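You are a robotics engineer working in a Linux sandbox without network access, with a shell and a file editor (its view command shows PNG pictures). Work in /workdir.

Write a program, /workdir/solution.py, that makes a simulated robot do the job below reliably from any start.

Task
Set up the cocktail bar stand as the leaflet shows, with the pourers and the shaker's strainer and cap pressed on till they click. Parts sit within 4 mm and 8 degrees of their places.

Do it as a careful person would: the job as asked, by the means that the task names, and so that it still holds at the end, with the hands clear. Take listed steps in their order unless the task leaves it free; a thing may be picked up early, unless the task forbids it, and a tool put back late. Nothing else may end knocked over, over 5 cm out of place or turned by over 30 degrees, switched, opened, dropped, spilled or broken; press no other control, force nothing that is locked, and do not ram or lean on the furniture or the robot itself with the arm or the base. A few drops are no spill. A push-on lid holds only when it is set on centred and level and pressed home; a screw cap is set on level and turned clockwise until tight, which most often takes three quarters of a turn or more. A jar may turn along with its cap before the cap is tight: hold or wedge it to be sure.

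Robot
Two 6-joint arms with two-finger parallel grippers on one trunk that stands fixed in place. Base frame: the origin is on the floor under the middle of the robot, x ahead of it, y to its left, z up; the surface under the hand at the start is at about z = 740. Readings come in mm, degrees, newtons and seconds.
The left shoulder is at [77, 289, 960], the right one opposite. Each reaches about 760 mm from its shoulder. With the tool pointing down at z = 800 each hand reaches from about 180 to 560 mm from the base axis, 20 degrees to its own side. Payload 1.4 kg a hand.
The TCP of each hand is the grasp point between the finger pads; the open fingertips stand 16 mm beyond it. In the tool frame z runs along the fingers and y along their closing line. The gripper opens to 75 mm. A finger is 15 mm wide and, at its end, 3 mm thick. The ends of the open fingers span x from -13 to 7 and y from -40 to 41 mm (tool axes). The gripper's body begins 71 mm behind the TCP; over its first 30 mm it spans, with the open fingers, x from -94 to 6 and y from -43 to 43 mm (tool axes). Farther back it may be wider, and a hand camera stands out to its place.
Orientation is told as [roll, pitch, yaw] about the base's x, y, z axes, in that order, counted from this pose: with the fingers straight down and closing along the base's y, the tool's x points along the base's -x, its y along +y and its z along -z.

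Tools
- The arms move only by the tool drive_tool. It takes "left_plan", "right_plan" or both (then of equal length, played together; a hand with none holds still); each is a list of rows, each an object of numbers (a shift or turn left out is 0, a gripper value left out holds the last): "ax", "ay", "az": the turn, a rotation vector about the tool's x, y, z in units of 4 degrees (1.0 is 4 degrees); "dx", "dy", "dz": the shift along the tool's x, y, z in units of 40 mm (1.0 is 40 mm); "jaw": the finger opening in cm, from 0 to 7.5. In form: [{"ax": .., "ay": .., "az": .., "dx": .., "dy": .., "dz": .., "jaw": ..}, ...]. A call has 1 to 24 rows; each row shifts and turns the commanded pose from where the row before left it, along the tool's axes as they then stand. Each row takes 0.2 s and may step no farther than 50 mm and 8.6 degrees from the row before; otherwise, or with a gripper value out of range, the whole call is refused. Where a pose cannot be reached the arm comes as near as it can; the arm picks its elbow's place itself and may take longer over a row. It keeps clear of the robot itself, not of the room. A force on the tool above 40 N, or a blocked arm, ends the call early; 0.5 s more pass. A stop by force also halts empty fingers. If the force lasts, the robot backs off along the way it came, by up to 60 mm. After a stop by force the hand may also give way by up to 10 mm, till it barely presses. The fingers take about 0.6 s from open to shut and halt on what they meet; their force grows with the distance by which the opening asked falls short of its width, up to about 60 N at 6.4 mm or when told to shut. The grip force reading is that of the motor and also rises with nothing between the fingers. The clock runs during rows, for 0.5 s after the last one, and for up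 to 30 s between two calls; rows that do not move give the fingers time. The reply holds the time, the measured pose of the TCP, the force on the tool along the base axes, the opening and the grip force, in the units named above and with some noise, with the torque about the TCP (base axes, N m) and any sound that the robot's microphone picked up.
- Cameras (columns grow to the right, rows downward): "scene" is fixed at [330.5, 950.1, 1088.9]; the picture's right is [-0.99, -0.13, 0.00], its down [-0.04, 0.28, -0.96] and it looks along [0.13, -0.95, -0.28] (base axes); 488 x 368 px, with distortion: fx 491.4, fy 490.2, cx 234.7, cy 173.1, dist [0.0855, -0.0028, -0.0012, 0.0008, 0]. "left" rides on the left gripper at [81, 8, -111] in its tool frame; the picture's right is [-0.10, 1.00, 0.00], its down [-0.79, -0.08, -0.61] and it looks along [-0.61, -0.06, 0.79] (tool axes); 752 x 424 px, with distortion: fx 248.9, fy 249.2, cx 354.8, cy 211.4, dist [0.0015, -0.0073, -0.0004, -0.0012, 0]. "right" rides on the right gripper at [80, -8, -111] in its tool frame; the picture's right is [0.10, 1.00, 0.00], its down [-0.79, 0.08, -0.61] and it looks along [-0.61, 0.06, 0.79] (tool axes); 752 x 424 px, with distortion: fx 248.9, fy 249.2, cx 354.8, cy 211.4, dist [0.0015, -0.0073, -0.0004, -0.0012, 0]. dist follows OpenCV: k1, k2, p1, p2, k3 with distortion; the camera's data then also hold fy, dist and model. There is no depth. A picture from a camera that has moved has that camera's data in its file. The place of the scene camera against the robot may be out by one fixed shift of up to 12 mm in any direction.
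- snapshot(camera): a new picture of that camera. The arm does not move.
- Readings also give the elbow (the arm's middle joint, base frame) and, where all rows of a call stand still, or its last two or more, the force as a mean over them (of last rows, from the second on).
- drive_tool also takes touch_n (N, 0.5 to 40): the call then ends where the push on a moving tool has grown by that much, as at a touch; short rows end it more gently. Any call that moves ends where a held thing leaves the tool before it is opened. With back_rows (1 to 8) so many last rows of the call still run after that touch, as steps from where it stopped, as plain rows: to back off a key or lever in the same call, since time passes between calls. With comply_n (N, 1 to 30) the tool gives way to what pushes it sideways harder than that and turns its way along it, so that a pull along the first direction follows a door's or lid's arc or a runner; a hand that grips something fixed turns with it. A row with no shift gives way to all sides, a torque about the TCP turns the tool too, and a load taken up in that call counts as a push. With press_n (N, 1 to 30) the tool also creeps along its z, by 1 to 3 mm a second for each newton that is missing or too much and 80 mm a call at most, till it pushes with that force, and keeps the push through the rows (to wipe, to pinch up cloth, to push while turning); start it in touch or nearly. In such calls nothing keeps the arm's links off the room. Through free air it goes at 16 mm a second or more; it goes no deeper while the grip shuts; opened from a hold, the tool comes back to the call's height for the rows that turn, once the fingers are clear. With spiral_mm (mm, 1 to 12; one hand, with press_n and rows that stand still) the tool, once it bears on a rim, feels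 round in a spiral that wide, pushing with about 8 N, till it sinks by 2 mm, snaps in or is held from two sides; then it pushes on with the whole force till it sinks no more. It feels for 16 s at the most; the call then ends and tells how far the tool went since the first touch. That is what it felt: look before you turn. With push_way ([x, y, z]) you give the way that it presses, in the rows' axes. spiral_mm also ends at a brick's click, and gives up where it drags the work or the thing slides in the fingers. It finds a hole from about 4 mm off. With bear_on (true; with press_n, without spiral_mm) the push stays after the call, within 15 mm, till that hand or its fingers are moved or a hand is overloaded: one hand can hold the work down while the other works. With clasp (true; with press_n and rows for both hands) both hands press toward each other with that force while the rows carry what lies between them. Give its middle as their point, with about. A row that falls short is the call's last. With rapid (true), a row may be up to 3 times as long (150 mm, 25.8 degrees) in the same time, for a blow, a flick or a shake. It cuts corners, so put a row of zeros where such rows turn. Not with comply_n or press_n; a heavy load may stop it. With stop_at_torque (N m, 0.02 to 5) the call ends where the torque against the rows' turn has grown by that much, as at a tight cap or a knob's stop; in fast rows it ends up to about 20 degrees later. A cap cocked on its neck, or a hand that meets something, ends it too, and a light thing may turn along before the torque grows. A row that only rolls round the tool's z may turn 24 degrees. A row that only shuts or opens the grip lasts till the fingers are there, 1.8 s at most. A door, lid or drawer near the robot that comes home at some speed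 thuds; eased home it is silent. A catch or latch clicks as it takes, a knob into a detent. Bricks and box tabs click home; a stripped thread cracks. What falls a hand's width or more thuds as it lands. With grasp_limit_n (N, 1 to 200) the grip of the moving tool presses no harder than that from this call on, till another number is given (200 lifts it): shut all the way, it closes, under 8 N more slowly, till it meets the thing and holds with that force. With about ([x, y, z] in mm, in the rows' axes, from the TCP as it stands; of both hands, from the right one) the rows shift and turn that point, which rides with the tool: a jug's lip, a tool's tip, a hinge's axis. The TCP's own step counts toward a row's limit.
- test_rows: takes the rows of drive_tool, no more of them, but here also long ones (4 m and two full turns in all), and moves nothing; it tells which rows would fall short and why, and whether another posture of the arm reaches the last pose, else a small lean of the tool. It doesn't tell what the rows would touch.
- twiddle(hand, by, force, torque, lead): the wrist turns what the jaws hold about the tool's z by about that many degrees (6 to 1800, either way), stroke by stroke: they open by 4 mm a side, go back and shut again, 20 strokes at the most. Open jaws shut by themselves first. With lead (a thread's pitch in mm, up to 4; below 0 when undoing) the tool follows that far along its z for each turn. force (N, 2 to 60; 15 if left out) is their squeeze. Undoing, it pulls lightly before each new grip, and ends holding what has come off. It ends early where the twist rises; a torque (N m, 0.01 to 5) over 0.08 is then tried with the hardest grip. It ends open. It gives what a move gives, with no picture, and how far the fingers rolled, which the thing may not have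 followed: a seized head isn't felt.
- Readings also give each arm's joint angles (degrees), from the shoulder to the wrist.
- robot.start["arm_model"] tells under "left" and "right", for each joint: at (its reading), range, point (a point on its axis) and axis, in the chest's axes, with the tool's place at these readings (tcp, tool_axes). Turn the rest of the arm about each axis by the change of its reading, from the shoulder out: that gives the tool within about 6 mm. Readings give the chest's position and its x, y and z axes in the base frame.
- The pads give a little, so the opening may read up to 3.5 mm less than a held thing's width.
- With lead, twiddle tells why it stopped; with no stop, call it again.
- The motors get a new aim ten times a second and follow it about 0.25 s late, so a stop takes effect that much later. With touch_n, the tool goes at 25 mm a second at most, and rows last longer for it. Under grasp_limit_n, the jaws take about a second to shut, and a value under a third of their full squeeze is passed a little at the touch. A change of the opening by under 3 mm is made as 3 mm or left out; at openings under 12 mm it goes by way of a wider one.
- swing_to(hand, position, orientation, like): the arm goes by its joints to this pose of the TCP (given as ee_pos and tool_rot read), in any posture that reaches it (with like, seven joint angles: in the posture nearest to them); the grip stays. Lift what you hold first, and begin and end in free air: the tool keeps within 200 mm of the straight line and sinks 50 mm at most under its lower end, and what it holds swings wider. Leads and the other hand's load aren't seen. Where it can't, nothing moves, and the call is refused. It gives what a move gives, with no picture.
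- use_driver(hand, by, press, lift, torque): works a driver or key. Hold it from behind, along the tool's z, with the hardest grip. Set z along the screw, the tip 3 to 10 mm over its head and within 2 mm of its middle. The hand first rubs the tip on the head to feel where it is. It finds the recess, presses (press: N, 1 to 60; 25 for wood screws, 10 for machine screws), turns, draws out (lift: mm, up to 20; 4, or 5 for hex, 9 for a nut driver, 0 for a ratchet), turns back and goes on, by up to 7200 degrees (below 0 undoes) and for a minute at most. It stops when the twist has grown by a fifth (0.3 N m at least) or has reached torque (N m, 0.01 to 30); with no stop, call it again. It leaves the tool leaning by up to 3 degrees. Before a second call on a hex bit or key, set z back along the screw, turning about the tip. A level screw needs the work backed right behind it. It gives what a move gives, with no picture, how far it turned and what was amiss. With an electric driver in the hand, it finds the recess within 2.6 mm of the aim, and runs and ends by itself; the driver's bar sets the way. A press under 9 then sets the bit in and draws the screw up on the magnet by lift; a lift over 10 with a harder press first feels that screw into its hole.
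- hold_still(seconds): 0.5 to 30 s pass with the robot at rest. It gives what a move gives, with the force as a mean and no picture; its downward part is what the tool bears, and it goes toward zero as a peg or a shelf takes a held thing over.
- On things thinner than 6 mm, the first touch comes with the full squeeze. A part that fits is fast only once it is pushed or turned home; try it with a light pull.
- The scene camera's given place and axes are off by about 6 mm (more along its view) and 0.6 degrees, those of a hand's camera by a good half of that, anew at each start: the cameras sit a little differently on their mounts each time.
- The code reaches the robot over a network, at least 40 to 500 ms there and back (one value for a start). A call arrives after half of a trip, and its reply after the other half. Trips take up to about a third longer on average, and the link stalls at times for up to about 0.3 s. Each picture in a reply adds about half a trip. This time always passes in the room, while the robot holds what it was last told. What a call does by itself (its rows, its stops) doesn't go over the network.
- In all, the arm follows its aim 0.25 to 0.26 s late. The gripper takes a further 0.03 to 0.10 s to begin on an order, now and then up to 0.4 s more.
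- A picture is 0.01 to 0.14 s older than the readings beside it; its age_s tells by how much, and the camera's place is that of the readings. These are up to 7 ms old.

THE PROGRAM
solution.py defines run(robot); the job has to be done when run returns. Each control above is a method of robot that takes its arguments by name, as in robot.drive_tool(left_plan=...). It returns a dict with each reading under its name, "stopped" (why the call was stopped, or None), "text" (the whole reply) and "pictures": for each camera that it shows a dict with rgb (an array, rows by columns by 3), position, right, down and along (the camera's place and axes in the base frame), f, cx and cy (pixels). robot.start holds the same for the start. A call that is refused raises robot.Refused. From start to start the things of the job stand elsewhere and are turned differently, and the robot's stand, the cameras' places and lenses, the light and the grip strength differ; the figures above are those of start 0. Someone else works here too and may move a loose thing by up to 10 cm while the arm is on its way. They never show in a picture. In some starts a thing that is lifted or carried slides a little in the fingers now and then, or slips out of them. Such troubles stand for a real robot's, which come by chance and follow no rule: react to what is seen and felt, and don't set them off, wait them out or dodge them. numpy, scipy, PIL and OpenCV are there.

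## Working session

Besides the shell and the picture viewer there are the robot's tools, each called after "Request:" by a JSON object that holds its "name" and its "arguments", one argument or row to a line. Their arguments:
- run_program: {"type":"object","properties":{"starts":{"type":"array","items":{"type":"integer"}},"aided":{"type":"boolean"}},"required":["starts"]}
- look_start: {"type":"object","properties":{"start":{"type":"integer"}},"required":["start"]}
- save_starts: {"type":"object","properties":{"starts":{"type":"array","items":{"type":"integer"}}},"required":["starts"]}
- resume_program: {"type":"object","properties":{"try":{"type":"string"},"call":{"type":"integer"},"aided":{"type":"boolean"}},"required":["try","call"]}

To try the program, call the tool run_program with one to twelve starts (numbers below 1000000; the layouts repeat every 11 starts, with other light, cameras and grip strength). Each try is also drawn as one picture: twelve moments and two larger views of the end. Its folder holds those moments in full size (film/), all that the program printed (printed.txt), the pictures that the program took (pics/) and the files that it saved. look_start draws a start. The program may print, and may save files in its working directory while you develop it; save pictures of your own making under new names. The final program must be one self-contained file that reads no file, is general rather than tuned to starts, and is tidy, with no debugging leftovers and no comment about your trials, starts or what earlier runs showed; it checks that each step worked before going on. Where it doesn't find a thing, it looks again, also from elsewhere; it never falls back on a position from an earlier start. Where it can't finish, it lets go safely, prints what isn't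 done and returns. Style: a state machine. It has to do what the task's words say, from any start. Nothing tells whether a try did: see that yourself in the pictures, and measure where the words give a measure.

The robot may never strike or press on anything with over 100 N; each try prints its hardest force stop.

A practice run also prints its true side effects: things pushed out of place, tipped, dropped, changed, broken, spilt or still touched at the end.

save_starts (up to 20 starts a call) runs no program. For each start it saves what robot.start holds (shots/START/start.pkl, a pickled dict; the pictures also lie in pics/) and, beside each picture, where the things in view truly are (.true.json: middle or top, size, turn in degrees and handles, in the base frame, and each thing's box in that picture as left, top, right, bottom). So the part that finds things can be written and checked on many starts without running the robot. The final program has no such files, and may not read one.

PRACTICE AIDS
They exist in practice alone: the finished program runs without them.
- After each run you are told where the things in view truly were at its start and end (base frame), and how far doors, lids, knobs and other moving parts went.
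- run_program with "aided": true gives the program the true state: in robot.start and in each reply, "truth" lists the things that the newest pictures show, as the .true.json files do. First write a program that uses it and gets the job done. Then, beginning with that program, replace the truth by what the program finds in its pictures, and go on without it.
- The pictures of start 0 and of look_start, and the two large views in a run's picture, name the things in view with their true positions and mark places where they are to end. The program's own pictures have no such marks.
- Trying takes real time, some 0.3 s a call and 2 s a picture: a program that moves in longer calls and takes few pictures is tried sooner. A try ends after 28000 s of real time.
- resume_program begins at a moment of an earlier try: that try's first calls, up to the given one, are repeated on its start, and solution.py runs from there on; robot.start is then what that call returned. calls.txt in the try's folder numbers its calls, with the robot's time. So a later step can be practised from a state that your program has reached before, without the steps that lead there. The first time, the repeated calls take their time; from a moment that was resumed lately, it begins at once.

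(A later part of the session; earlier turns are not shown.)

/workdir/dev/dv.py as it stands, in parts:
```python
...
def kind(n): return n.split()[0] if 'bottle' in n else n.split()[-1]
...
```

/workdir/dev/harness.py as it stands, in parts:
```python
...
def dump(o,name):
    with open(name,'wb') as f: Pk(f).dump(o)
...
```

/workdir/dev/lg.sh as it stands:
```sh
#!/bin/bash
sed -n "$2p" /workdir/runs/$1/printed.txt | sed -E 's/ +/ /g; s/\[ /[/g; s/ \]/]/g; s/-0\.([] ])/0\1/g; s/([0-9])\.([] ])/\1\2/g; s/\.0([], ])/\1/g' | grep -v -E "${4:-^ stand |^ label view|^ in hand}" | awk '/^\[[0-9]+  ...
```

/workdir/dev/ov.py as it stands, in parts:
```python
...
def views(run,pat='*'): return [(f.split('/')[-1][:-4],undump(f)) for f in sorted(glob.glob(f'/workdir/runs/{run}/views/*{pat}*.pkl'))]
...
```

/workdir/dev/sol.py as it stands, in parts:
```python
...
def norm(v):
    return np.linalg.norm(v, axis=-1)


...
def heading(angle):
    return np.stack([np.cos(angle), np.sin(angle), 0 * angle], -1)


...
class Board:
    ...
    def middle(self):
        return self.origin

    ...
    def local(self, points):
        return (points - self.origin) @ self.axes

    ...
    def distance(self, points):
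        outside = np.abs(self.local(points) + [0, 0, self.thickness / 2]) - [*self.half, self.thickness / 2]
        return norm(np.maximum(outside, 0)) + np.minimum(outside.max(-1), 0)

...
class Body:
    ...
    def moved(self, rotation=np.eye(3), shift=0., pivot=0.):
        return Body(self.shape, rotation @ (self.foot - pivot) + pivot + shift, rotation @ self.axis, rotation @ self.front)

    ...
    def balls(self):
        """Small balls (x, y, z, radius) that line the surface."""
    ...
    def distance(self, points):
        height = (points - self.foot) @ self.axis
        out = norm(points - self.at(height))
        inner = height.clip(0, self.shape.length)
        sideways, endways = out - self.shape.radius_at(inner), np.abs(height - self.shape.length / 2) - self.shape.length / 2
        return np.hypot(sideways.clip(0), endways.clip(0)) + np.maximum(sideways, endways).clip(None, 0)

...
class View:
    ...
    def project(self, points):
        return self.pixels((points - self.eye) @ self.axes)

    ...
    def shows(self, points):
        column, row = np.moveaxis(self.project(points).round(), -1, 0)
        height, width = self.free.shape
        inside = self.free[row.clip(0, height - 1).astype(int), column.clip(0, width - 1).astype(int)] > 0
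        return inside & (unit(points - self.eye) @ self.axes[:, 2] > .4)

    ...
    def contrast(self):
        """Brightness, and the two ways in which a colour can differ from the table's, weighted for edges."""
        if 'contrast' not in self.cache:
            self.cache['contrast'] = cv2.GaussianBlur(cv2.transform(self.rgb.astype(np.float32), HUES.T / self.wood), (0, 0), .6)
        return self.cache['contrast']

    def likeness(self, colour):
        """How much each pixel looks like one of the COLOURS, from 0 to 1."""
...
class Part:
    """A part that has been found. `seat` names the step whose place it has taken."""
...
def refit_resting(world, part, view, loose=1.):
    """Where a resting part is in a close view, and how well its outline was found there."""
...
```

```bash
cd /workdir/dev; cat mock.py; cat ih.py; cat ov.py; cat dv.py
```

```text
"""smoke test: perfect arm, fake vision"""
from harness import *
import harness,x7,random
class Fake:
    class Refused(Exception): pass
    def __init__(s,i):
        s.start=pickle.load(open(f'/workdir/shots/{i}/start.pkl','rb'));s.job=None;s.w={k:75. for k in SIGN};s.clock=0;s.fail=0
    def bind(s,job): s.job=job;s.q={a.side:a.aim.copy() for a in job.world.arms};s.arm={a.side:a for a in job.world.arms}
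    def reply(s,**k):
        r=dict(stopped=None,text='',clock=s.clock,**k)
        for side,q in s.q.items():
            p,A,_=forward(side,q);m=-SIGN[side];d=np.degrees(q)
            r.update({f'{side}_ee_pos':p.tolist(),f'{side}_tool_rot':Rotation.from_matrix(A@FINGERS_DOWN).as_euler('xyz',True).tolist(),f'{side}_width':s.w[side],f'{side}_contact_force':[0,0,0],f'{side}_joint angles':[m*d[0],d[1],0,d[2],d[3],90-m*d[4],m*d[5]]})
        return r
    def swing_to(s,**k): return s.reply()
    def drive_tool(s,**k):
        side='left' if 'left_plan' in k else 'right';p,A,_=forward(side,s.q[side]);j=s.job
        for r in k[side+'_plan']:
            assert np.isfinite(list(r.values())).all()
            p=p+A@[40*r['dx'],40*r['dy'],40*r['dz']];A=A@turn(np.radians([4*r['ax'],4*r['ay'],4*r['az']]));s.clock+=.2
            if 'jaw' in r: s.w[side]=r['jaw']*10 if r['jaw'] else j.grip.width-1
        q=inverse(side,p,A);assert np.isfinite(q).all();s.q[side]=q
        r=s.reply(heard='snap' if random.random()<.2 else None)
        if random.random()<s.fail:
            r['stopped']='fake';s.arm[side].trail[:,0]=0
            if random.random()<.5: s.w[side]=0;r=s.reply();r['stopped']='slip'
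        return r
    def snapshot(s,camera):
        pic=dict(s.start['pictures'][camera]);p,A,_=forward(camera,s.q[camera]);t,M=s.job.world.calibration.told_mount[camera];B=A@M
        pic.update(position=p+A@t,right=B[:,0],down=B[:,1],along=B[:,2]);return dict(pictures={camera:pic})
if __name__=='__main__':
    run_,n,i=sys.argv[1],sys.argv[2],int(sys.argv[3]);F=Fake(i);R=proxy(F);job,state=resume(R,run_,n);F.bind(job);F.fail=float(sys.argv[4])
    for a in job.world.arms: a.read=a.aim.copy();a.trail[:]=[0,.003];a.learn_friction=lambda *a:0
    job.setbacks=dict.fromkeys(job.setbacks,0)
    sol.keep=lambda *a,**k:0
    if len(sys.argv)<6: sol.say=lambda *a:0
    rr=sol.refit_resting;sol.refit_resting=lambda w,p,v,*a:(rr(w,p,v,*a) and p.body,.5)
    rh=sol.refit_held;sol.refit_held=lambda w,p,h,v,*a:(rh(w,p,h,v,*a) and h,.5)
    rt=sol.refit_tip;sol.refit_tip=lambda a,h,v:(rt(a,h,v) and h,.5)
    fp=sol.find_place;sol.find_place=lambda w,p,s,h,v:fp(w,p,s,h,v) and s.body
    sl=sol.sight_label;sol.sight_label=lambda w,p:sl(w,p) and p.body.moved(turn(random.choice([0,0,.1])*UP),0,p.body.foot)
    def find(s,kinds,views,area,**k):
        x,y=np.mean(area,1)
        if x>400: x,y=330,-330
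        for kd in kinds: s.parts.append(Part(kd,kd.lying(x,y,random.random()*7) if kd.lies or random.random()<.5 else kd.standing(x,y)))
    World.find=find
    L=[]
    while state:
        L.append(state.__name__)
        if state.__name__=='choose': print(job.step and job.step.name,' '.join(L));L=[]
        try: state=state()
        except Trouble as e: state=job.note(e)
from ov import *
import sys
def own_of(v):
    w=v.like(v.rgb);w.eye,w.axes=v.mount;A=v.axes@v.mount[1].T;return w,v.eye-A@v.mount[0],A
def terr(v,body,name):
    w,p,A=own_of(v);b=body.carried(p,A);L=[t for t in v.truth or [] if kind(t['name'])==name]
    if not L: return np.full(3,np.nan)
    t=min(L,key=lambda t:norm(np.array(t['centre'])-b.middle));return np.array(t['centre'])-b.middle
if __name__=='__main__':
  for run in sys.argv[1].split(','):
    for n,v in views(run,'held_')+[x for x in views(run,'over_red') if run[-1]=='1' and 310<x[1].call<320]:
        name=n.split('_')[-1];w,p,A=own_of(v);down=unit(A.T@-UP*[1,0,1]);held=v.was
        hid=lambda q: behind_hand(v.opening,w.eye,q)
        ray=unit((held.middle-w.eye)*[1,0,1]);F=np.column_stack([np.cross([0,1,0],ray),[0,1,0],ray])
        o=[]
        for s in (-16,-12,-8,-4,0,4,8,12,16,20,24):
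            b,_,f=fit_body(w,held.moved(shift=s*down),spread_along(F,[.01,.03,.02],[1.2,.5,.5]),PADS,hid,(2,1.2));o.append(f)
        print(n[:14].ljust(14),v.call,' '.join(f'{100*x:2.0f}' for x in o),terr(v,held,name).round())
from dv import *
from harness import undump
import glob
def overlay(v,size=330,raw=False):
    if hasattr(v,'held'):
        w=v.like(v.rgb);w.eye,w.axes=v.mount;p,_=v.held.edges(w.eye);p=p[~behind_hand(v.opening,w.eye,p)];allp=w.project(v.held.balls()[:,:3])
    else: w=v;p,_=v.body.edges(v.eye);p=p[v.shows(p)];allp=w.project(v.body.balls()[:,:3])
    c=(allp.min(0)+allp.max(0))/2;r=int(max((allp.max(0)-allp.min(0)).max()/2+14,32));k=size/(2*r)
    M=np.array([[k,0,-k*(c[0]-r)],[0,k,-k*(c[1]-r)]]);im=cv2.warpAffine(((v.rgb/255.)**.75*255).astype(np.uint8),M,(size,size),flags=cv2.INTER_CUBIC)
    if not raw:
        for u in w.project(p)*k+M[:,2]: cv2.circle(im,tuple((u*8).round().astype(int).tolist()),7,(0,255,255),-1,8,3)
        if hasattr(v,'marks'):
            for u in v.project(v.marks)*k+M[:,2]: cv2.circle(im,tuple((u*8).round().astype(int).tolist()),7,(255,0,255),-1,8,3)
    return up(im)
def views(run,pat='*'): return [(f.split('/')[-1][:-4],undump(f)) for f in sorted(glob.glob(f'/workdir/runs/{run}/views/*{pat}*.pkl'))]
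if __name__=='__main__':
    L=[x for pat in sys.argv[2].split(',') for x in views(sys.argv[1],pat)];n=int(sys.argv[3]) if len(sys.argv)>3 else 12;raw='r' in sys.argv[4:];ims=[]
    for name,v in L[:n]:
        for r in ([True,False] if raw else [False]):
            im=overlay(v,raw=r);cv2.putText(im,name,(3,14),0,.45,(255,255,0));ims.append(im)
    jpg(grid(ims,4))
import sys,os,pickle,time; sys.path.insert(0,'/workdir/dev'); exec(open('/workdir/dev/build.py').read())
from sol import *
import sol
from du import grid,jpg,srun,snaps,mount
np.set_printoptions(precision=2,suppress=True,linewidth=170)
def draw(v,pts,col=(0,255,255),k=3,box=None,im=None):
    u=v.project(pts)
    if box is None: box=np.r_[u.min(0)-12,u.max(0)+12].astype(int).clip(0,[751,423,752,424])
    if im is None: im=cv2.resize(v.rgb[box[1]:box[3],box[0]:box[2]],None,fx=k,fy=k,interpolation=cv2.INTER_CUBIC)
    for p in (u-box[:2]+.5)*k-.5: cv2.circle(im,tuple((p*8).round().astype(int).tolist()),6,col,-1,8,3)
    return im
def up(im): return np.ascontiguousarray(im[::-1,::-1])
def oldviews(run):
    V=[]
    for s in snaps(run):
        if s['cam']=='scene': continue
        Rm,tm=mount(s['side']);R=s['Rc']@Rm.T
        v=View(s['pic'],s['side'],inverse(s['side'],s['pc']-R@tm,R),s['w']);v.eye,v.axes=s['pc'],s['Rc'];v.cq=s['cq'];v.truth=s['r'].get('truth');v.tag=s['tag']
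        v.mask_hand(tm,Rm);v.learn_wood();V.append(v)
    return V
def calibrated(run,i,verbose=False,n=99):
    start=pickle.load(open(f'/workdir/shots/{i}/start.pkl','rb'));stand=Board(STAND_SIZE,STAND_HOLES,STAND_RINGS);C=Calibration(start,stand)
    V=[]
    for s in snaps(run)[:n]:
        if s['cam']=='scene': continue
        tm,Rm=C.told_mount[s['side']];R=s['Rc']@Rm.T
        V.append(mkview(C,s))
    for side in SIGN: assert C.fit_mount([v for v in V if v.side==side][:10])
    for v in V: v.mask_hand(*C.mount[v.side])
    C.guess_stand(V)
    if verbose: print('guess',C.prior[:3])
    def seen(v): C.pose_view(v);p=stand.edges(v.eye)[0];return (v.shows(p)/norm(p-v.eye)).sum()
    todo=sorted(V,key=seen,reverse=True)
    for _ in range(2):
        rest=[]
        for v in todo:
            v.dbg=None
            if C.sight_stand(v): C.update(3 if len(C.sightings[v.side])<3 else 1);v.ok=True
            else: rest.append(v);v.ok=False
            v.cache={}
        todo=rest
    for v in todo: C.pose_view(v);v.dbg=v.dbg or (0,0,0)
    return C,V

def mkview(C,s):
    tm,Rm=C.told_mount[s['side']];R=s['Rc']@Rm.T;q=inverse(s['side'],s['pc']-R@tm,R)
    v=View(s['pic'],s['side'],C.flexed(s['side'],q,0 if s['cq'] is None else s['cq']-q),s['w']);v.truth=s['r'].get('truth');v.tag=s['tag'];C.pose_view(v);v.mask_hand(*C.mount[v.side])
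    try: v.learn_wood()
    except Exception: v.wood=np.array([150.,110,75])
    return v
def rect(v,foot,axis,R,H,k=5,h0=-5):
    side=unit(np.cross(axis,v.eye-foot));h,r=np.mgrid[H:h0:-1/k,-R:R:1/k]
    im=cv2.remap(v.rgb,v.project(foot+h[...,None]*axis+r[...,None]*side).astype(np.float32),None,cv2.INTER_CUBIC)
    for a in range(0,int(H),10):
        y=int((H-a)*k);im[y,:8]=255;im[y,-8:]=255;cv2.putText(im,str(a),(9,y+4),0,.35,(255,255,0))
    for a in range(-int(R//5)*5,int(R),5): im[-6-6*(a%10==0):,int((R+a)*k)]=255
    return im
def truths(V,i):
    T={}
    L=[t for v in V for t in (v.truth or [])]
    import glob,json
    for t in L: T[(t['name'],round(t['centre'][0]/15),round(t['centre'][1]/15))]=t
    out=[]
    for t in T.values():
        if not any(o['name']==t['name'] and np.hypot(*(np.array(o['centre'])-t['centre'])[:2])<8 for o in out): out.append(t)
    return out
def kind(n): return n.split()[0] if 'bottle' in n else n.split()[-1]
def load(i):
    C,V=pickle.load(open(f'/tmp/cal{i}.pkl','rb'));T=truths(V,i);w=pickle.load(open(f'/tmp/w{i}.pkl','rb'))
    for t in T: c=np.array(t['centre'][:2]);t['xy']=c+np.r_[1,(c-[480,0])/300]@w;t['kind']=kind(t['name'])
    return C,V,T
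```

```bash
cd /workdir/dev; cat harness.py; ./lg.sh 036_start0 1,2000 260 | head -130
```

```text
import sys,os,pickle,time,traceback
sys.path.insert(0,'/workdir/dev')
from sol import *
import sol
np.set_printoptions(precision=1,suppress=True,linewidth=170)
class Proxy:
    def __init__(s,robot): s._r=robot;s.n=0;s.start=robot.start;s.Refused=robot.Refused;s.log=[];s.truth={};s.clock=0;s.note(robot.start)
    def note(s,r):
        s.clock=r.get('clock',s.clock);s.last_truth=r.get('truth') or getattr(s,'last_truth',None)
        if r.get('truth'): s.log.append((s.n,s.clock,[(t['name'],t['centre'],t['tilt'],t['yaw']) for t in r['truth']]))
    def __getattr__(s,k):
        if k.startswith('_'): raise AttributeError(k)
        f=getattr(s._r,k)
        def call(**kw):
            s.n+=1;r=f(**kw);s.note(r)
            if k!='snapshot':
                ex={a:b for a,b in r.items() if b and type(s._r).__name__!='Fake' and not any(w in a for w in ('ee_pos','tool_rot','contact_force','wrist_torque','width','joint angles','elbow','chest','truth','text','stops so far','pictures','clock','allow','gripper_force','mean'))}
                if ex: print('   ! call',s.n,k,ex)
            return r
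        return call
class Pk(pickle.Pickler):
    def persistent_id(s,o):
        if isinstance(o,Proxy): return 'robot'
        if isinstance(o,Kind): return 'K'+o.name
        if isinstance(o,Shape): return next(('S'+k.name for k in KINDS.values() if k.shape is o),None)
def dump(o,name):
    with open(name,'wb') as f: Pk(f).dump(o)
def undump(name,robot=None):
    u=pickle.Unpickler(open(name,'rb'));u.persistent_load=lambda i: robot if i=='robot' else KINDS[i[1:]] if i[0]=='K' else KINDS[i[1:]].shape
    return u.load()
def checkpoint(R,o,tag):
    dump((R.n,o),f'cp_{tag}.pkl');print(f'CHECKPOINT {tag} call {R.n} clock {R.clock}')
def restore(R,run,tag):
    R.n,o=undump(f'/workdir/runs/{run}/cp_{tag}.pkl',R);return o
def keep(view,tag,**extra):
    v=copy.copy(view);v.cache={};v.truth=truth.R.last_truth;v.call=truth.R.n;v.__dict__.update(extra);os.makedirs('views',exist_ok=True);keep.n+=1
    dump(v,f'views/{keep.n:03d}_{tag}.pkl')
keep.n=0
def tkind(n): return n.split()[0] if 'bottle' in n else n.split()[-1]
def truth_of(R,kind,near=None):
    L=[t for t in R.last_truth or [] if tkind(t['name'])==kind]
    if near is not None: L=sorted(L,key=lambda t:norm(np.array(t['centre'])-near))[:1]
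    return [(t['centre'],'tilt',t['tilt'],'yaw',t['yaw'],t['foot_top_z']) for t in L]

def ang(R): return np.degrees(turn_of(R))
def perr(arm,tcp,axes,point=np.zeros(3)):
    p,A=arm.pose;return (p+A@point-tcp-axes@point).round(1),ang(A@axes.T).round(1)
def truth(kind,body):
    L=[t for t in truth.R.last_truth or [] if tkind(t['name'])==kind.name]
    if not L: return ''
    t=min(L,key=lambda t:norm(np.array(t['centre'])-body.middle));return f"T{(np.array(t['centre'])-body.middle).round().astype(int).tolist()} z{t['foot_top_z']} tilt{t['tilt']} yaw{t['yaw']}"
def say(*a): print(*a)
for _k in ('ang','perr','truth','say','keep'): setattr(sol,_k,globals()[_k])
class Pk(Pk):
    def persistent_id(s,o):
        if isinstance(o,Step): return 'T'+o.name
        if isinstance(o,Shape) and not any(k.shape is o for k in KINDS.values()): return None
        return super().persistent_id(o)
def undump(name,robot=None):
    u=pickle.Unpickler(open(name,'rb'));u.persistent_load=lambda i: robot if i=='robot' else KINDS[i[1:]] if i[0]=='K' else STEPS[i[1:]] if i[0]=='T' else KINDS[i[1:]].shape
    return u.load()
def proxy(robot): truth.R=Proxy(robot);return truth.R
def resume(R,run,n):
    R.n,(job,state)=undump(f'/workdir/runs/{run}/cps/{n}.pkl',R);return job,getattr(job,state)
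def mark(R,job,state):
    os.makedirs('cps',exist_ok=True);dump((R.n,(job,state.__name__)),f'cps/{R.n}.pkl');print(f'[{R.n} {R.clock:.0f}s] {state.__name__}')

def summary(R,job):
    pickle.dump(R.log,open('truthlog.pkl','wb'))
    print('setbacks',{k:v for k,v in job.setbacks.items() if v},'calls',R.n,'clock',R.clock)
    print('.'*2400)

0 survey: found muddler [526 -331 815] [0 0 1] 2.52 T[4, 1, 0] z[744, 886] tilt0 yaw-73.0 | found green [266 482 787.5] [0 0 1] 2.49 T[-1, -3, 0] z[740, 835] tilt0 yaw-162.0 | found red [371 357 787.5] [0 0 1] 2.4 T[0, -1, 0] z[740, 835] tilt0 yaw24.0 | found 
65 plan:orange cost 2.1 left axis [-0.3 0 -0.9] at [462 348 787.5] |
69 approach: refit [-1.7 -0.8 -0.3] [0.1 -0.1 0] 0.42 T[1, -1, 0] z[740, 835] tilt0 yaw-37.0 |
71 grasp: at grip [0.2 0.3 1] [0 -0.5 -0.3] | closed 37.4 40.0 |
75 lift: held [0.2 -0.2 -0.5] [0.1 -0.9 -0.1] 0.54 T[1, 0, 2] z[749, 845] tilt2 yaw-37.0 |
77 carry: put cost 1.3 [485 172.6 756] [0 0 1] |
78 insert: over [-0.3 -0.3 0.2] [0.2 -0.8 -0.3] 0.5 T[2, -1, 0] z[783, 880] tilt1 yaw-90.0 | start [-0.5 0.4 -0.5] [-0.4 0.3 -0.4] | try [0 -0.1 -0.5] [0 -0.8 0] 0.46 T[2, 0, 1] z[756, 852] tilt2 yaw-90.0 | foot [-0.2 -0.5 -13.6] [4.1, -0.3, 2.1] |
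88 lower: down [-0.1 -0.1 -0.2] [0.1 -0.4 -0.1] 0.45 T[3, 0, -1] z[756, 853] tilt2 yaw-90.0 | foot [-0.1 -0.4 -13.2] [-4.4, 1.9, 6.2] |
93 inspect: left [-2.2 0.5 -0.5] [-0.2 0 0] 0.4 T[3, -1, 0] z[756, 851] tilt0 yaw-90.0 |
94 check_label: label error 1 T[1, -1, 0] z[756, 851] tilt0 yaw-90 stand -0.4 |
99 plan:green cost 4.5 left axis [-0.5 0 -0.9] at [266 482 787.5] |
103 approach: refit [1.1 -0.6 -0.5] [-0.1 -0.1 0] 0.35 T[-2, -2, 0] z[740, 835] tilt0 yaw-162.0 |
105 grasp: at grip [0.2 0.6 -0.1] [0.2 -0.3 -0.1] | closed 38.9 40.0 |
111 lift: held [-1.2 0.7 -0.3] [-0.2 -3.2 0.2] 0.34 T[1, -3, 0] z[756, 851] tilt1 yaw-162.0 |
113 carry: put cost 2.9 [484.6 108.4 756] [0 0 1] |
115 insert: over [0.8 -0.7 -0.5] [0.3 0.4 -0.7] 0.44 T[3, 1, 0] z[781, 879] tilt4 yaw-90.0 | start [0.1 -0.5 1.5] [0.1 0.2 -0.5] | try [-0.3 0.2 0.1] [-0.1 -0.3 0.2] 0.41 T[3, 2, 0] z[756, 853] tilt3 yaw-90.0 | foot [0.4 0.1 -13.5] [-2.1, 1.5, 1.6] |
123 lower: down [0.4 0 -0.2] [0 0.1 0] 0.41 T[4, 2, -1] z[756, 853] tilt3 yaw-90.0 | foot [-0.1 -0.4 -13.4] [-0.4, 0.1, 7.5] |
128 inspect: left [-3 -1.2 -0.4] [0.1 0 0] 0.34 T[3, 1, 0] z[756, 851] tilt0 yaw-90.0 |
129 check_label: label error -1 T[0, 0, 0] z[756, 851] tilt0 yaw-90 stand -0.4 |
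135 plan:red cost 3.4 left axis [-0.3 0 -0.9] at [371 357 787.5] |
139 approach: refit [-1.1 -0.6 -0.6] [0.1 0 0] 0.36 T[1, 0, 0] z[740, 835] tilt0 yaw24.0 |
141 grasp: at grip [0.5 0.6 -0.7] [0.1 -0.4 -0.4] | closed 38 40.0 |
147 lift: held [-0.7 0 -0.3] [0 -0.9 0] 0.4 T[1, 0, 1] z[755, 851] tilt1 yaw24.0 |
149 carry: put cost 2.6 [484.1 44.2 756] [0 0 1] |
151 insert: over [0.2 0.1 -0.2] [0 -0.3 -0.1] 0.43 T[2, 0, -1] z[781, 877] tilt1 yaw-89.0 | start [1 -1.1 0.6] [-0.5 -0.1 0.9] | try [0.2 0.1 -0.3] [-0.1 -0.6 0.1] 0.39 T[3, -1, 0] z[756, 852] tilt1 yaw-89.0 | foot [-0.1 0.6 -13.2] [3, -2.7, 1.6] |
162 lower: down [0 0.2 -0.4] [-0.1 -0.7 0.1] 0.42 T[3, -2, -1] z[756, 852] tilt2 yaw-89.0 | foot [0 1 -12.2] [-3.3, 2.6, 4.3] |
167 inspect: left [-0.4 2.3 0] [-0.1 0 0] 0.37 T[2, -3, 0] z[756, 851] tilt0 yaw-89.0 |
168 check_label: label error 0 T[2, 0, 0] z[756, 851] tilt0 yaw-89 stand -0.4 |
172 plan:orange pourer cost 5.5 right axis [-0.9 0 -0.3] at [320.9 -422.7 750] |
172 approach: refit [-0.1 0.2 0.1] [-0.2 0.4 -2.3] 0.22 T[5, -2, 0] z[740, 760] tilt90 yaw27.0 |
175 grasp: at grip [-2.3 1 -1.9] [0.2 0.7 0.2] | closed 18.7 20.0 |
182 lift: held [5 0.2 -3.5] [-0.1 -0.3 0.5] 0.22 T[7, 0, -5] z[754, 778] tilt90 yaw117.0 |
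184 carry: put cost 3.4 [485 172.6 839] [0 0 1] |
186 insert: over [0 -0.2 -0.1] [0 -1 0.1] 0.26 T[4, 7, 2] z[865, 910] tilt1 yaw-123.0 | rim [-0.3 0.3 0] 0.23 | start [-0.6 -0.5 -0.7] [0.1 0.5 -0.1] | try [0.2 -0.3 -0.4] [0 -0.2 -0.2] 0.32 T[3, 7, 1] z[852, 897] tilt1 yaw-123.0 | rim [-0.2 0.3 0.1] 0.22 | fo
193 withdraw: foot [3 5.9 -1.2] [0.9, 1.2, -0.1] |
195 insert: over [0 -0.3 0.1] [0 -0.3 -0.3] 0.33 T[3, 9, 3] z[850, 896] tilt1 yaw-123.0 | rim [0.2 0.3 0] 0.31 | start [-0.4 0.1 -0.2] [-0.1 0.6 0] | try [0.1 -0.2 -0.3] [0 0.2 -0.3] 0.3 T[4, 7, 1] z[851, 897] tilt1 yaw-123.0 | rim [0 0.3 0] 0.3 | foot [5.2 5.
202 withdraw: foot [5.7 5 -1.9] [-1.6, -1, -0.1] |
204 insert: over [0.2 0.1 -0.2] [0 0.2 0.2] 0.37 T[5, 8, 3] z[849, 895] tilt2 yaw-123.0 | rim [0.3 0.5 0] 0.3 | start [0.1 0.7 -0.8] [0.1 0 0.2] | try [-0.1 0 -0.2] [0 0.1 -0.2] 0.36 T[4, 8, 1] z[838, 885] tilt5 yaw-123.0 | rim [-2.3 0.3 0.1] 0.19 | foot [-1.9
210 lower: down [-0.3 -0.1 -0.2] [0 0.5 -0.2] 0.42 T[4, 8, 2] z[838, 885] tilt4 yaw-123.0 | rim [-0.9 -0.3 0] 0.3 | foot [1.3 4.6 -13.9] [2.8, 2.4, 1.4] |
215 inspect: left [-1.2 -0.3 -0.6] [0.3 -0.5 0] 0.08 T[114, -263, -111] z[740, 760] tilt90 yaw14.0 |TROUBLE orange pourer: the part is not where it was put |
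216 search: found pourer [542 308.1 750] [0 -1 0] 2.19 T[0, 2, 0] z[737, 763] tilt90 yaw180.0 |
229 plan:orange pourer cost 7.9 left axis [1 0 -0.3] at [542 308.1 750] |
229 approach: refit [-0.3 -0.5 -0.2] [-0.9 0 -0.4] 0.43 T[0, 2, 0] z[737, 763] tilt90 yaw180.0 |
231 grasp: at grip [-0.4 -0.3 0.4] [0.1 -0.1 0.1] | closed 18.7 20.0 |
235 lift: held [-0.5 0 0.8] [0 2 0.5] 0.51 T[2, 2, 2] z[749, 775] tilt90 yaw180.0 |
237 carry: put cost 6 [485 172.6 839] [0 0 1] |
239 insert: over [0 0 0.1] [0 0.2 0.1] 0.4 T[2, -1, -2] z[859, 906] tilt4 yaw112.0 | rim [1.1 0.9 0] 0.38 | start [0.2 0.9 -0.5] [-0.1 0.2 0.2] | try [0.2 0 -0.1] [0 0.1 0] 0.4 T[2, -2, -2] z[850, 897] tilt3 yaw112.0 | rim [0 0.9 0] 0.38 | foot [5.2 0.5 1.9] [
244 withdraw: foot [4.4 -0.1 1.3] [-1.7, -1.3, 0.5] |
246 insert: over [0.1 0 -0.1] [0 0.1 0.1] 0.45 T[2, -3, -2] z[856, 902] tilt3 yaw112.0 | rim [-0.4 1.1 0] 0.57 | start [-0.5 0.3 -0.6] [0.2 -0.1 -0.3] | try [0.3 0 0.5] [0 1.7 -0.2] 0.38 T[2, -1, -2] z[840, 886] tilt3 yaw111.0 | rim [0 1.2 0] 0.76 | foot [0.2 
253 lower: down [0.2 -0.1 0] [0 0.6 0.2] 0.39 T[2, -2, -2] z[840, 886] tilt3 yaw111.0 | rim [0 0 0] 0.0 | foot [1.7 0.7 -8.5] [1.8, 1.6, 2.8] |
258 inspect: left [-1 0 -0.1] [-1.6 0.2 0] 0.57 T[2, -1, 1] z[839, 884] tilt0 yaw110.0 |
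259 plan_press: regrip cost 3.6 left axis [-0.5 0 -0.9] |
259 approach: refit [0.1 -0.7 0.4] [0.5 0.9 0] 0.45 T[1, 0, 0] z[839, 884] tilt0 yaw110.0 |
262 grasp: at grip [1 0.1 -0.6] [0.1 0.3 0.2] | closed 18.5 20.0 |
267 press: press 8 [0.3 0.2 0.8] [-1.9, 0.8, 5.9] 0 | press 12 [-0.7 -0.9 0.3] [-2.7, 1, 9.4] 0 | press 16 [-1.7 -0.4 -0.4] [-0.4, 0.7, 13.4] 0 | press 20 [-2.4 0.8 -2] [0.8, 0.5, 17.5] 1 |
274 inspect: left [-3.5 1.4 -0.6] [0.2 1.5 0] 0.45 T[4, 0, 0] z[838, 883] tilt0 yaw110.0 |
275 check_label: label error -1 T[1, 0, 0] z[756, 851] tilt0 yaw-88 stand -0.4 |
280 plan:green pourer cost 18.5 right axis [-0.9 0 0.5] at [597.3 -91.8 750] |
280 approach: refit [-3.4 1.2 -0.8] [0.1 -0.3 -1.6] 0.27 T[4, 0, 1] z[740, 760] tilt90 yaw14.0 |
283 grasp: at grip [-0.1 0.5 0.9] [0 0.1 0.4] | closed 18.7 20.0 |
289 lift: held [-0.4 0 0.1] [0 -0.3 -0.1] 0.29 T[4, 0, 2] z[744, 765] tilt92 yaw42.0 |
291 carry: put cost 13.3 [240 -52.5 750] [0 1 0] |
293 set_down: over [-0.1 -0.1 0.5] [0 -0.6 0.2] 0.23 T[3, -2, 1] z[751, 773] tilt91 yaw149.0 | set down [-1 -1.4 -0.6] [0 1 0] |
299 inspect: left [-4.7 -0.8 -0.6] [0.1 0 2.7] 0.31 T[4, -1, 1] z[736, 764] tilt90 yaw-180.0 |
300 plan:green pourer cost 4.6 right axis [-0.9 0 -0.5] at [233.3 -32.2 749.4] |
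300 approach: refit [0.9 2 -0.1] [0.4 0 -2.2] 0.27 T[3, -3, 1] z[736, 764] tilt90 yaw-180.0 |
302 grasp: at grip [-0.6 -2 -1.2] [-0.9 0.3 -0.1] | closed 18.5 20.0 |
309 lift: held [1.8 0 1] [0 -0.8 -0.2] 0.22 T[2, -2, 1] z[750, 778] tilt90 yaw-180.0 |
311 carry: put cost 2.3 [484.6 108.4 839] [0 0 1] |
313 insert: over [0 -0.3 0.2] [0 -0.8 -0.2] 0.24 T[3, 1, 1] z[864, 910] tilt2 yaw174.0 | rim [-0.4 -0.3 -0.1] 0.44 | start [-0.1 0 -2.6] [-0.7 -0.4 -0.8] | try [0.1 -0.2 -0.2] [0 0 -0.1] 0.24 T[4, 0, 0] z[852, 898] tilt1 yaw174.0 | rim [0.7 0.4 0.3] 0.22 | foo
324 withdraw: foot [1.9 3.3 1.1] [0.5, -0.3, 0.3] |
326 insert: over [0 0 -0.1] [0 0.2 0] 0.23 T[4, 1, 1] z[852, 897] tilt2 yaw174.0 | rim [-0.3 -0.3 0] 0.3 | start [0.3 -0.2 0.6] [-0.8 -0.9 -0.8] | try [0.4 0 -0.4] [0 -0.5 0.1] 0.24 T[5, 1, 0] z[853, 899] tilt2 yaw175.0 | rim [0.7 0.5 0] 0.19 | foot [2.6 6.8 2
336 withdraw: foot [3.9 5.6 1.6] [1.4, 0.5, 0.7] |
338 insert: over [-0.1 -0.1 -0.6] [0 0.3 -0.2] 0.21 T[5, 2, 2] z[851, 896] tilt2 yaw174.0 | rim [-0.1 0 0] 0.32 | start [0.1 0.9 0] [-0.5 -0.5 0.1] | try [0 0.1 -0.6] [0 -0.4 0] 0.17 T[5, 1, 1] z[840, 885] tilt1 yaw174.0 | rim [0.4 0.2 0.2] 0.36 | foot [0.1 -0
344 lower: down [0.4 -0.6 0.2] [0.1 -0.6 -1] 0.22 T[6, 2, 0] z[840, 885] tilt1 yaw174.0 | rim [0 0.2 0.1] 0.29 | foot [0.8 -0.8 -10.8] [-1.8, -3.4, 3.4] |
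349 inspect: left [-0.9 -0.4 -0.3] [1.4 0.5 0] 0.28 T[1, 1, 1] z[839, 884] tilt0 yaw175.0 |
350 plan_press: regrip cost 3.5 left axis [-0.3 0 -0.9] |
350 approach: refit [-0.5 0.2 0.1] [0 0.3 0] 0.45 T[1, -1, 0] z[839, 884] tilt0 yaw175.0 |
354 grasp: at grip [-1.9 1.4 0.1] [0.3 1 -0.5] | closed 18.5 20.0 |
361 press: press 8 [0.3 -1.3 0.7] [-0.3, -0.3, 5] 1 | press 12 [0.5 -1.5 0.1] [0.9, -0.9, 10.2] 1 | press 16 [0.4 -0.7 -0.4] [-0.8, -0.1, 12.8] 1 | press 20 [0.1 -0.5 -1.6] [0.6, -0.7, 18.2] 2 |
368 inspect: left [-1.7 1.4 -0.2] [0.4 1.1 0] 0.52 T[2, -2, 0] z[838, 883] tilt0 yaw175.0 |
369 check_label: label error -8 T[0, 0, 0] z[756, 851] tilt0 yaw-82 stand -0.4 | regrip cost 7.3 left axis [-0.7 0 -0.7] |
373 approach: refit [-1.6 0.4 -1] [-0.2 0 0] 0.4 T[2, -1, 0] z[756, 851] tilt0 yaw-82.0 |
375 grasp: at grip [-0.6 1 -1.2] [0.2 0.6 0.1] | closed 38.2 40.0 |
382 twist:
386 inspect: left [-0.7 0.7 -0.9] [-0.1 0 0] 0.42 T[2, -1, 0] z[756, 851] tilt0 yaw-90.0 |
387 check_label: label error 0 T[1, 0, 0] z[756, 851] tilt0 yaw-90 stand -0.4 |
391 plan:red pourer cost 19.8 right axis [-1 0 0.3] at [603.3 -220.8 750] |
391 approach: refit [0.1 0.7 -0.5] [0.1 -0.4 -3.2] 0.26 T[3, 0, 0] z[740, 760] tilt90 yaw13.0 |
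395 grasp: at grip [0.2 0.6 1] [0 0 0] | closed 18.5 20.0 |
402 lift: held [0.1 0.1 0.4] [0 1.1 0.4] 0.35 T[2, 1, 2] z[747, 768] tilt92 yaw28.0 |
404 carry: put cost 12.9 [240 -52.5 750] [0 1 0] |
406 set_down: over [-0.1 0.1 0.4] [0 -0.5 0.3] 0.3 T[3, -3, 1] z[752, 775] tilt90 yaw-1.0 | set down [0.5 1.8 -1.2] [0 1 0] |
412 inspect: left [1.4 -1.2 -0.5] [-0.1 0 1.9] 0.27 T[3, -2, 1] z[738, 762] tilt90 yaw1.0 |
413 plan:red pourer cost 3.9 right axis [-0.9 0 -0.5] at [241.1 -29.4 749.5] |
413 approach: refit [-0.6 2.1 -0.1] [0.5 0 -1.1] 0.23 T[4, -4, 1] z[738, 762] tilt90 yaw1.0 |
415 grasp: at grip [-1 -0.3 -0.3] [-0.8 0.5 0] | closed 18.7 20.0 |
422 lift: held [0.8 0 1.1] [0 -1.1 -0.4] 0.23 T[3, -4, 2] z[754, 777] tilt91 yaw9.0 |
424 carry: put cost 2.2 [484.1 44.2 839] [0 0 1] |
426 insert: over [0.3 -0.4 0.2] [0.1 -0.1 -0.4] 0.23 T[3, 1, 1] z[866, 912] tilt2 yaw-153.0 | rim [-1 -0.2 0] 0.42 | start [-0.2 0.9 0.1] [0.3 -0.1 0.1] | try [-0.1 -0.1 0] [0 -0.7 -0.4] 0.28 T[3, 0, 1] z[843, 888] tilt1 yaw-153.0 | rim [-1 -0.3 0] 0.33 | foot
436 lower: down [0 -0.3 0] [0.1 -0.7 -0.5] 0.32 T[5, -1, 0] z[843, 889] tilt1 yaw-153.0 | rim [-0.6 0 -0.1] 0.37 | foot [1.4 -0.4 -7.5] [-2.3, -2.6, 4.1] |
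441 inspect: left [0.6 -0.2 -0.2] [1.2 -0.2 0] 0.2 T[1, 0, 1] z[839, 884] tilt0 yaw-153.0 |
442 plan_press: regrip cost 3.6 left axis [-0.3 0 -0.9] |
442 approach: refit [-0.6 0.1 0.2] [0 0 0] 0.45 T[2, 0, 0] z[839, 884] tilt0 yaw-153.0 |
447 grasp: at grip [0.2 -0.8 -4.7] [0.1 0.1 0.2] | closed 18.9 20.0 |
454 press: press 8 [0.3 -1.9 1.9] [2.2, -0.3, 6.5] 2 | press 12 [0.9 -2 1.4] [1, -0.4, 12] 2 | press 16 [0.4 -2.4 0.7] [0.2, 0.5, 15.9] 2 | press 20 [0.3 -0.3 -0.2] [1.4, 0, 19] 2 | press 24 [-2.3 0.3 -2.2] [0.8, 0, 20.9] 2 | press 28 [-3.6 1 -4.7] [1.1, -0.6,
464 inspect: left [-1.3 1.8 -0.1] [0.3 0.9 0] 0.5 T[3, -2, -1] z[838, 883] tilt0 yaw-153.0 |
465 check_label: label error -2 T[2, 0, 0] z[756, 851] tilt0 yaw-88 stand -0.4 |
470 plan:tin cost 1.5 right axis [-0.3 0 -0.9] at [326 -189 790] |
470 approach: refit [0.8 -2.1 -1] [-0.1 -0.1 0] 0.23 T[4, 0, 1] z[740, 840] tilt0 yaw-64.0 |
473 grasp: at grip [-0.1 -0.8 -0.9] [-0.1 0.2 -0.1] | closed 54.2 54.1 |
478 lift: held [-0.5 0.5 1] [-0.1 -0.2 0.2] 0.27 T[4, -2, 2] z[758, 859] tilt1 yaw-64.0 |
480 carry: put cost 0.8 [481.4 -70 758] [0 0 1] |
481 insert: over [0.2 -0.1 0.2] [0.1 0.2 -0.2] 0.36 T[3, -1, 2] z[782, 883] tilt1 yaw-83.0 | start [-0.1 -0.6 0.2] [-0.2 0.3 0.4] | try [10.5 0.4 -5.4] [-0.3 8.2 0.6] 0.18 T[-1, -1, 1] z[764, 872] tilt9 yaw-85.0 | foot [1.8 -1.3 -2] [5.1, 2.6, 4.9] |
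491 withdraw: foot [1 -0.7 -2.4] [-2.2, -1.9, -2.1] |
493 insert: over [3.8 1 -0.5] [-0.3 2.7 0.6] 0.39 T[2, 0, 4] z[774, 882] tilt10 yaw-85.0 | start [0.1 0 -3.1] [-0.5 0.1 1.1] | try [10.1 0.7 -7.1] [-0.2 6.3 0.6] 0.28 T[1, -1, 2] z[766, 872] tilt7 yaw-86.0 | foot [-0.6 -1.1 -2.2] [3.9, 0.4, 4.7] |
504 withdraw: foot [-1.7 -0.9 -2.9] [-0.7, -1.3, -0.1] |
506 insert: over [0.6 0.1 -2.9] [-0.1 1.2 0.2] 0.34 T[4, -1, 2] z[769, 877] tilt9 yaw-86.0 | start [-0.8 -0.5 -0.7] [0 -0.2 -0.2] | try [5.9 0.1 -4.6] [0 5.8 -0.1] 0.32 T[2, -1, 1] z[757, 862] tilt5 yaw-86.0 | foot [-1.5 -1.6 -10.4] [4, 1, 1.7] |
517 lower: down [0.5 -0.1 -0.3] [0 0.6 -0.1] 0.32 T[4, -1, 1] z[758, 858] tilt0 yaw-86.0 | foot [-1.7 -1.6 -12.5] [0.7, -0.1, 6] |
522 inspect: left [-2.4 -1.3 -2.1] [0.1 0.2 0] 0.33 T[4, 1, 2] z[758, 858] tilt0 yaw-86.0 |
523 plan:strainer cost 5.9 right axis [0.2 0 -1] at [206 -220 762.5] |
523 approach: refit [-2.8 0.8 -0.3] [0 -0.1 0] 0.24 T[6, -3, 0] z[740, 785] tilt0 yaw-150.0 |
525 grasp: at grip [-0.4 0.1 1] [0.2 0.1 0.1] | closed 28.3 28.0 |
528 lift: held [-1.4 0.2 2] [0.1 -1 0.1] 0.29 T[5, -2, 3] z[758, 804] tilt0 yaw-150.0 |
530 carry: put cost 3.6 [481.4 -70 848.5] [0 0 1] |
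532 insert: over [-1 0 1.6] [-0.1 0.6 -0.1] 0.37 T[3, 0, 4] z[876, 923] tilt1 yaw130.0 | rim [0.3 -1.6 0] 0.27 | start [1.1 -0.8 0.9] [-0.2 -0.4 0.2] | try [-0.4 -0.1 0.8] [0.2 0.2 0.1] 0.44 T[3, 2, 6] z[858, 904] tilt0 yaw131.0 | rim [1.3 2 0] 0.2 | foot [-1.
543 lower: down [-0.3 -0.2 0.4] [0.2 0 0.2] 0.38 T[3, 1, 5] z[857, 904] tilt1 yaw130.0 | rim [0 0 0] 0.0 | foot [2.7 2.3 -4.9] [-1.5, -0.6, 4.3] |
545 press: press 8 [3.7 2.7 4.5] [0.3, -0.4, 7.9] 0 | press 12 [3.5 3.3 4.2] [1.8, 0.6, 11.7] 0 | press 16 [2.2 3.3 3.2] [-2.8, -1.2, 11.9] 0 | press 20 [2 3.6 2.3] [-0.6, -0.3, 17.5] 0 | press 24 [1.8 0.8 -1.2] [-0.6, -1.8, 20.9] 0 | press 28 [-5.2 -2.9 -11.2
554 inspect: left [-0.8 0.1 -0.4] [-0.2 0 0] 0.25 T[3, 0, 0] z[849, 894] tilt0 yaw131.0 |
```

```bash
cd /workdir/dev; grep -n -B3 -A1 -E "TROUBLE|! call.*(slip|left the|thud|stopped)" ../runs/036_start3/printed.txt | cut -c1-190 | head -70; echo; grep -h -E "! call" ../runs/03[3-6]*/printed.txt | sed -E 's/call [0-9]+//; s/[0-9.]+/N/g' | cut -c1-200 | sort | uniq -c | sort -rn | head
```

```text
65-   held [-1.5  0.  -0.9] [ 0.1 -1.3 -0.1] 0.19 T[-8, 2, -1] z[757.0, 852.0] tilt0 yaw-129.0
66-[108 228s] carry
67-  put cost inf [495.1  55.  756. ] [0. 0. 1.]
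68:TROUBLE green: there is no spot for the part in this grip
69-[108 228s] recover
70-[110 233s] carry
71-  put cost inf [495.1  55.  756. ] [0. 0. 1.]
72:TROUBLE green: there is no spot for the part in this grip
73-[110 233s] recover
--
296-   held [ 2.3 -0.3 -4.3] [ 0.  -2.4  0.2] 0.37 T[-7, 2, -5] z[751.0, 779.0] tilt90 yaw-171.0
297-[352 716s] carry
298-  put cost 2.1 [494.8  -9.2 839. ] [0. 0. 1.]
299:TROUBLE red pourer: stopped in row 8 (right hand): the held thing left the tool; the commanded pose is now the measured one
300-[354 721s] recover
301:TROUBLE red pourer: the right arm fell short
302-[358 726s] recover
303:TROUBLE red pourer: the right arm fell short
304-[362 730s] recover
305:TROUBLE red pourer: the right arm fell short
306-[366 735s] recover
307:TROUBLE red pourer: the right arm fell short
308-[370 739s] recover
309:TROUBLE red pourer: the right arm fell short
310-[374 744s] recover
311:TROUBLE red pourer: the right arm fell short
312-[378 748s] recover
313:TROUBLE red pourer: the right arm fell short
314-[382 752s] recover
315:TROUBLE red pourer: the right arm fell short
316-[386 757s] recover
317:TROUBLE red pourer: the right arm fell short
318-[390 761s] recover
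319:TROUBLE red pourer: the right arm fell short
320-[394 766s] report

      1    !  drive_tool {'right hand out of reach, approached as far as the arm can': "row N (row N: the arm would meet the robot's body; short by N mm and N degrees)"}
```

```bash
cd /workdir/dev; grep -n -B4 -A3 -E "left the tool" ../runs/*/printed.txt | cut -c9-220 | head -70; grep -h -i -E "heard" ../runs/03[3-6]*/printed.txt | sed -E 's/call [0-9]+//' | cut -c1-160 | sort | uniq -c | sort -rn | head; tail -5 ../runs/036_start3/calls.txt | cut -c1-200;  sed -n 350,356p ../runs/036_start3/calls.txt | cut -c1-300
```

```text
035_start3/printed.txt-791-    foot [-2.8 -0.  -1.1] [0.1, -0.4, 1.3]
035_start3/printed.txt-792-[854 1235s] withdraw
035_start3/printed.txt-793-    foot [-3.2 -0.4 -1.5] [-0.1, -0.7, -0.5]
035_start3/printed.txt-794-[856 1238s] sight_tip
035_start3/printed.txt:795:TROUBLE pick 2: stopped in row 6 (right hand): the held thing left the tool; the commanded pose is now the measured one
035_start3/printed.txt-796-[858 1241s] recover
035_start3/printed.txt-797-[861 1246s] choose
035_start3/printed.txt-798-[861 1246s] search

035_start3/printed.txt-1198-  closed 12.9 14.0
035_start3/printed.txt-1199-[1336 2022s] lift
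035_start3/printed.txt-1200-[1338 2023s] carry
035_start3/printed.txt-1201-  put cost 20.7 [ 240.  -438.1  741.4] [-0.  -1.   0.1]
035_start3/printed.txt:1202:TROUBLE pick 3: stopped in row 11 (right hand): the held thing left the tool; the commanded pose is now the measured one
035_start3/printed.txt-1203-[1340 2029s] recover
035_start3/printed.txt-1204-[1343 2033s] choose
035_start3/printed.txt-1205-[1343 2033s] search

036_start3/printed.txt-295-    in hand 0.25 0.37 [ 2.5 -0.3 -3.5]
036_start3/printed.txt-296-   held [ 2.3 -0.3 -4.3] [ 0.  -2.4  0.2] 0.37 T[-7, 2, -5] z[751.0, 779.0] tilt90 yaw-171.0
036_start3/printed.txt-297-[352 716s] carry
036_start3/printed.txt-298-  put cost 2.1 [494.8  -9.2 839. ] [0. 0. 1.]
036_start3/printed.txt:299:TROUBLE red pourer: stopped in row 8 (right hand): the held thing left the tool; the commanded pose is now the measured one
036_start3/printed.txt-300-[354 721s] recover
036_start3/printed.txt-301-TROUBLE red pourer: the right arm fell short
036_start3/printed.txt-302-[358 726s] recover
390 761.2 s swing_to
391 762.4 s drive_tool
392 763.5 s drive_tool
393 764.6 s drive_tool
394 765.7 s swing_to
350 714.3 s drive_tool
351 716.0 s drive_tool
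352 716.4 s snapshot
353 719.5 s drive_tool
354 720.6 s swing_to
355 721.8 s drive_tool
356 723.1 s drive_tool
```

```bash
cd /workdir/dev; cp -r src src_bak2; for r in 033_start1 034_start1 034_start3 035_start1 035_start3 035_start5 036_start0 036_start1 036_start3 036_start4; do echo $r $(ls ../runs/$r/views 2>/dev/null | sed -E 's/^[0-9]+_//; s/_.*//' | sort | uniq -c | tr -s ' \n' ' '); done; ls /tmp/cal*.pkl | wc -l
cat > /tmp/pr.py <<'E'
from ov import *
import collections
def silhouette(view, body):
    mask = np.zeros_like(view.free)
    heights, radii = body.shape.profile.T
    rings = view.project(body.at(heights)[:, None] + radii[:, None, None] * heading(np.arange(24) * np.pi / 12) @ body.axes.T)
    for pair in zip(rings, rings[1:]):
        cv2.fillConvexPoly(mask, cv2.convexHull(np.vstack(pair).round().astype(np.int32)), 1)
    return mask
def fill(v,body,colour,solids):
    m=silhouette(v,body);free=v.free.copy()
    for s in solids:
        if isinstance(s,Body) and norm(s.middle-v.eye)<norm(body.middle-v.eye) and v.shows(s.middle[None])[0]: free&=1-silhouette(v,s)
    out=cv2.dilate(m,np.ones((13,13),np.uint8))&~cv2.dilate(m,np.ones((5,5),np.uint8))&free;ins=m&free
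    if ins.sum()<20 or out.sum()<20: return 0,0,0
    L=v.likeness(colour);c=v.contrast();hue=c[...,1:]/(c[...,:1]+.1)
    wood=np.exp(-.5*(((hue)/.07)**2).sum(2))*(c[...,0]>.5)
    return L[ins>0].mean(),L[out>0].mean(),wood[ins>0].mean()
class W:
    def __init__(s,so): s.so=so
    def solids(s,p): return s.so
D=[];rng=np.random.default_rng(1)
for run in '035_start1 035_start3 035_start5 036_start0 036_start1 036_start3 036_start4'.split():
    for n,v in views(run,'pre_')+views(run,'left_'):
        name=n.split('_')[-1];k=KINDS[name]
        if not hasattr(v,'solids'): continue
        L=[t for t in v.truth or [] if kind(t['name'])==name];e=min([norm(np.array(t['centre'])-v.was.middle) for t in L],default=-1)
        seated=v.solids[0].distance(v.was.foot)<100 and abs(v.solids[0].local(v.was.foot)[0])<75 and abs(v.solids[0].local(v.was.foot)[1])<160
        for j in range(3):
            b=v.was
            if j:
                for _ in range(30):
                    b=v.was.moved(shift=rng.uniform(2*k.shape.radius*.6+10,90)*heading(np.float64(rng.uniform(0,7))))
                    if v.shows(b.balls()[:,:3]).mean()>.6 and (seated or min(s.distance(b.balls()[:,:3]).min() for s in v.solids)>0): break
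                else: continue
            body,f=refit_resting(W(v.solids),Part(k,b),v)
            D.append((run,n,name,seated,j,e,f,norm(body.middle-b.middle),*fill(v,body,k.colour,v.solids)))
pickle.dump(D,open('/tmp/pr.pkl','wb'))
E
time ./py /tmp/pr.py
```

```text
033_start1 10 tip.pkl
034_start1
034_start3
035_start1 1 down 1 held 6 left 1 over 6 pre 35 rim 10 tip 1 try
035_start3 1 down 2 held 9 left 3 over 14 pre 182 rim 59 search 54 tip 2 try
035_start5 1 down 2 held 5 left 3 over 6 pre 41 rim 13 tip 2 try
036_start0 13 down 15 held 20 label 24 left 22 over 24 pre 54 rim 5 search 7 tip 20 try
036_start1 12 down 13 held 30 label 26 left 31 over 26 pre 43 rim 7 tip 29 try
036_start3 5 down 8 held 20 label 10 left 7 over 11 pre 6 rim 5 try
036_start4 15 down 13 held 20 label 28 left 22 over 36 pre 60 rim 92 search 8 tip 21 try
11
real	0m38.314s
user	1m11.438s
sys	0m2.851s
```

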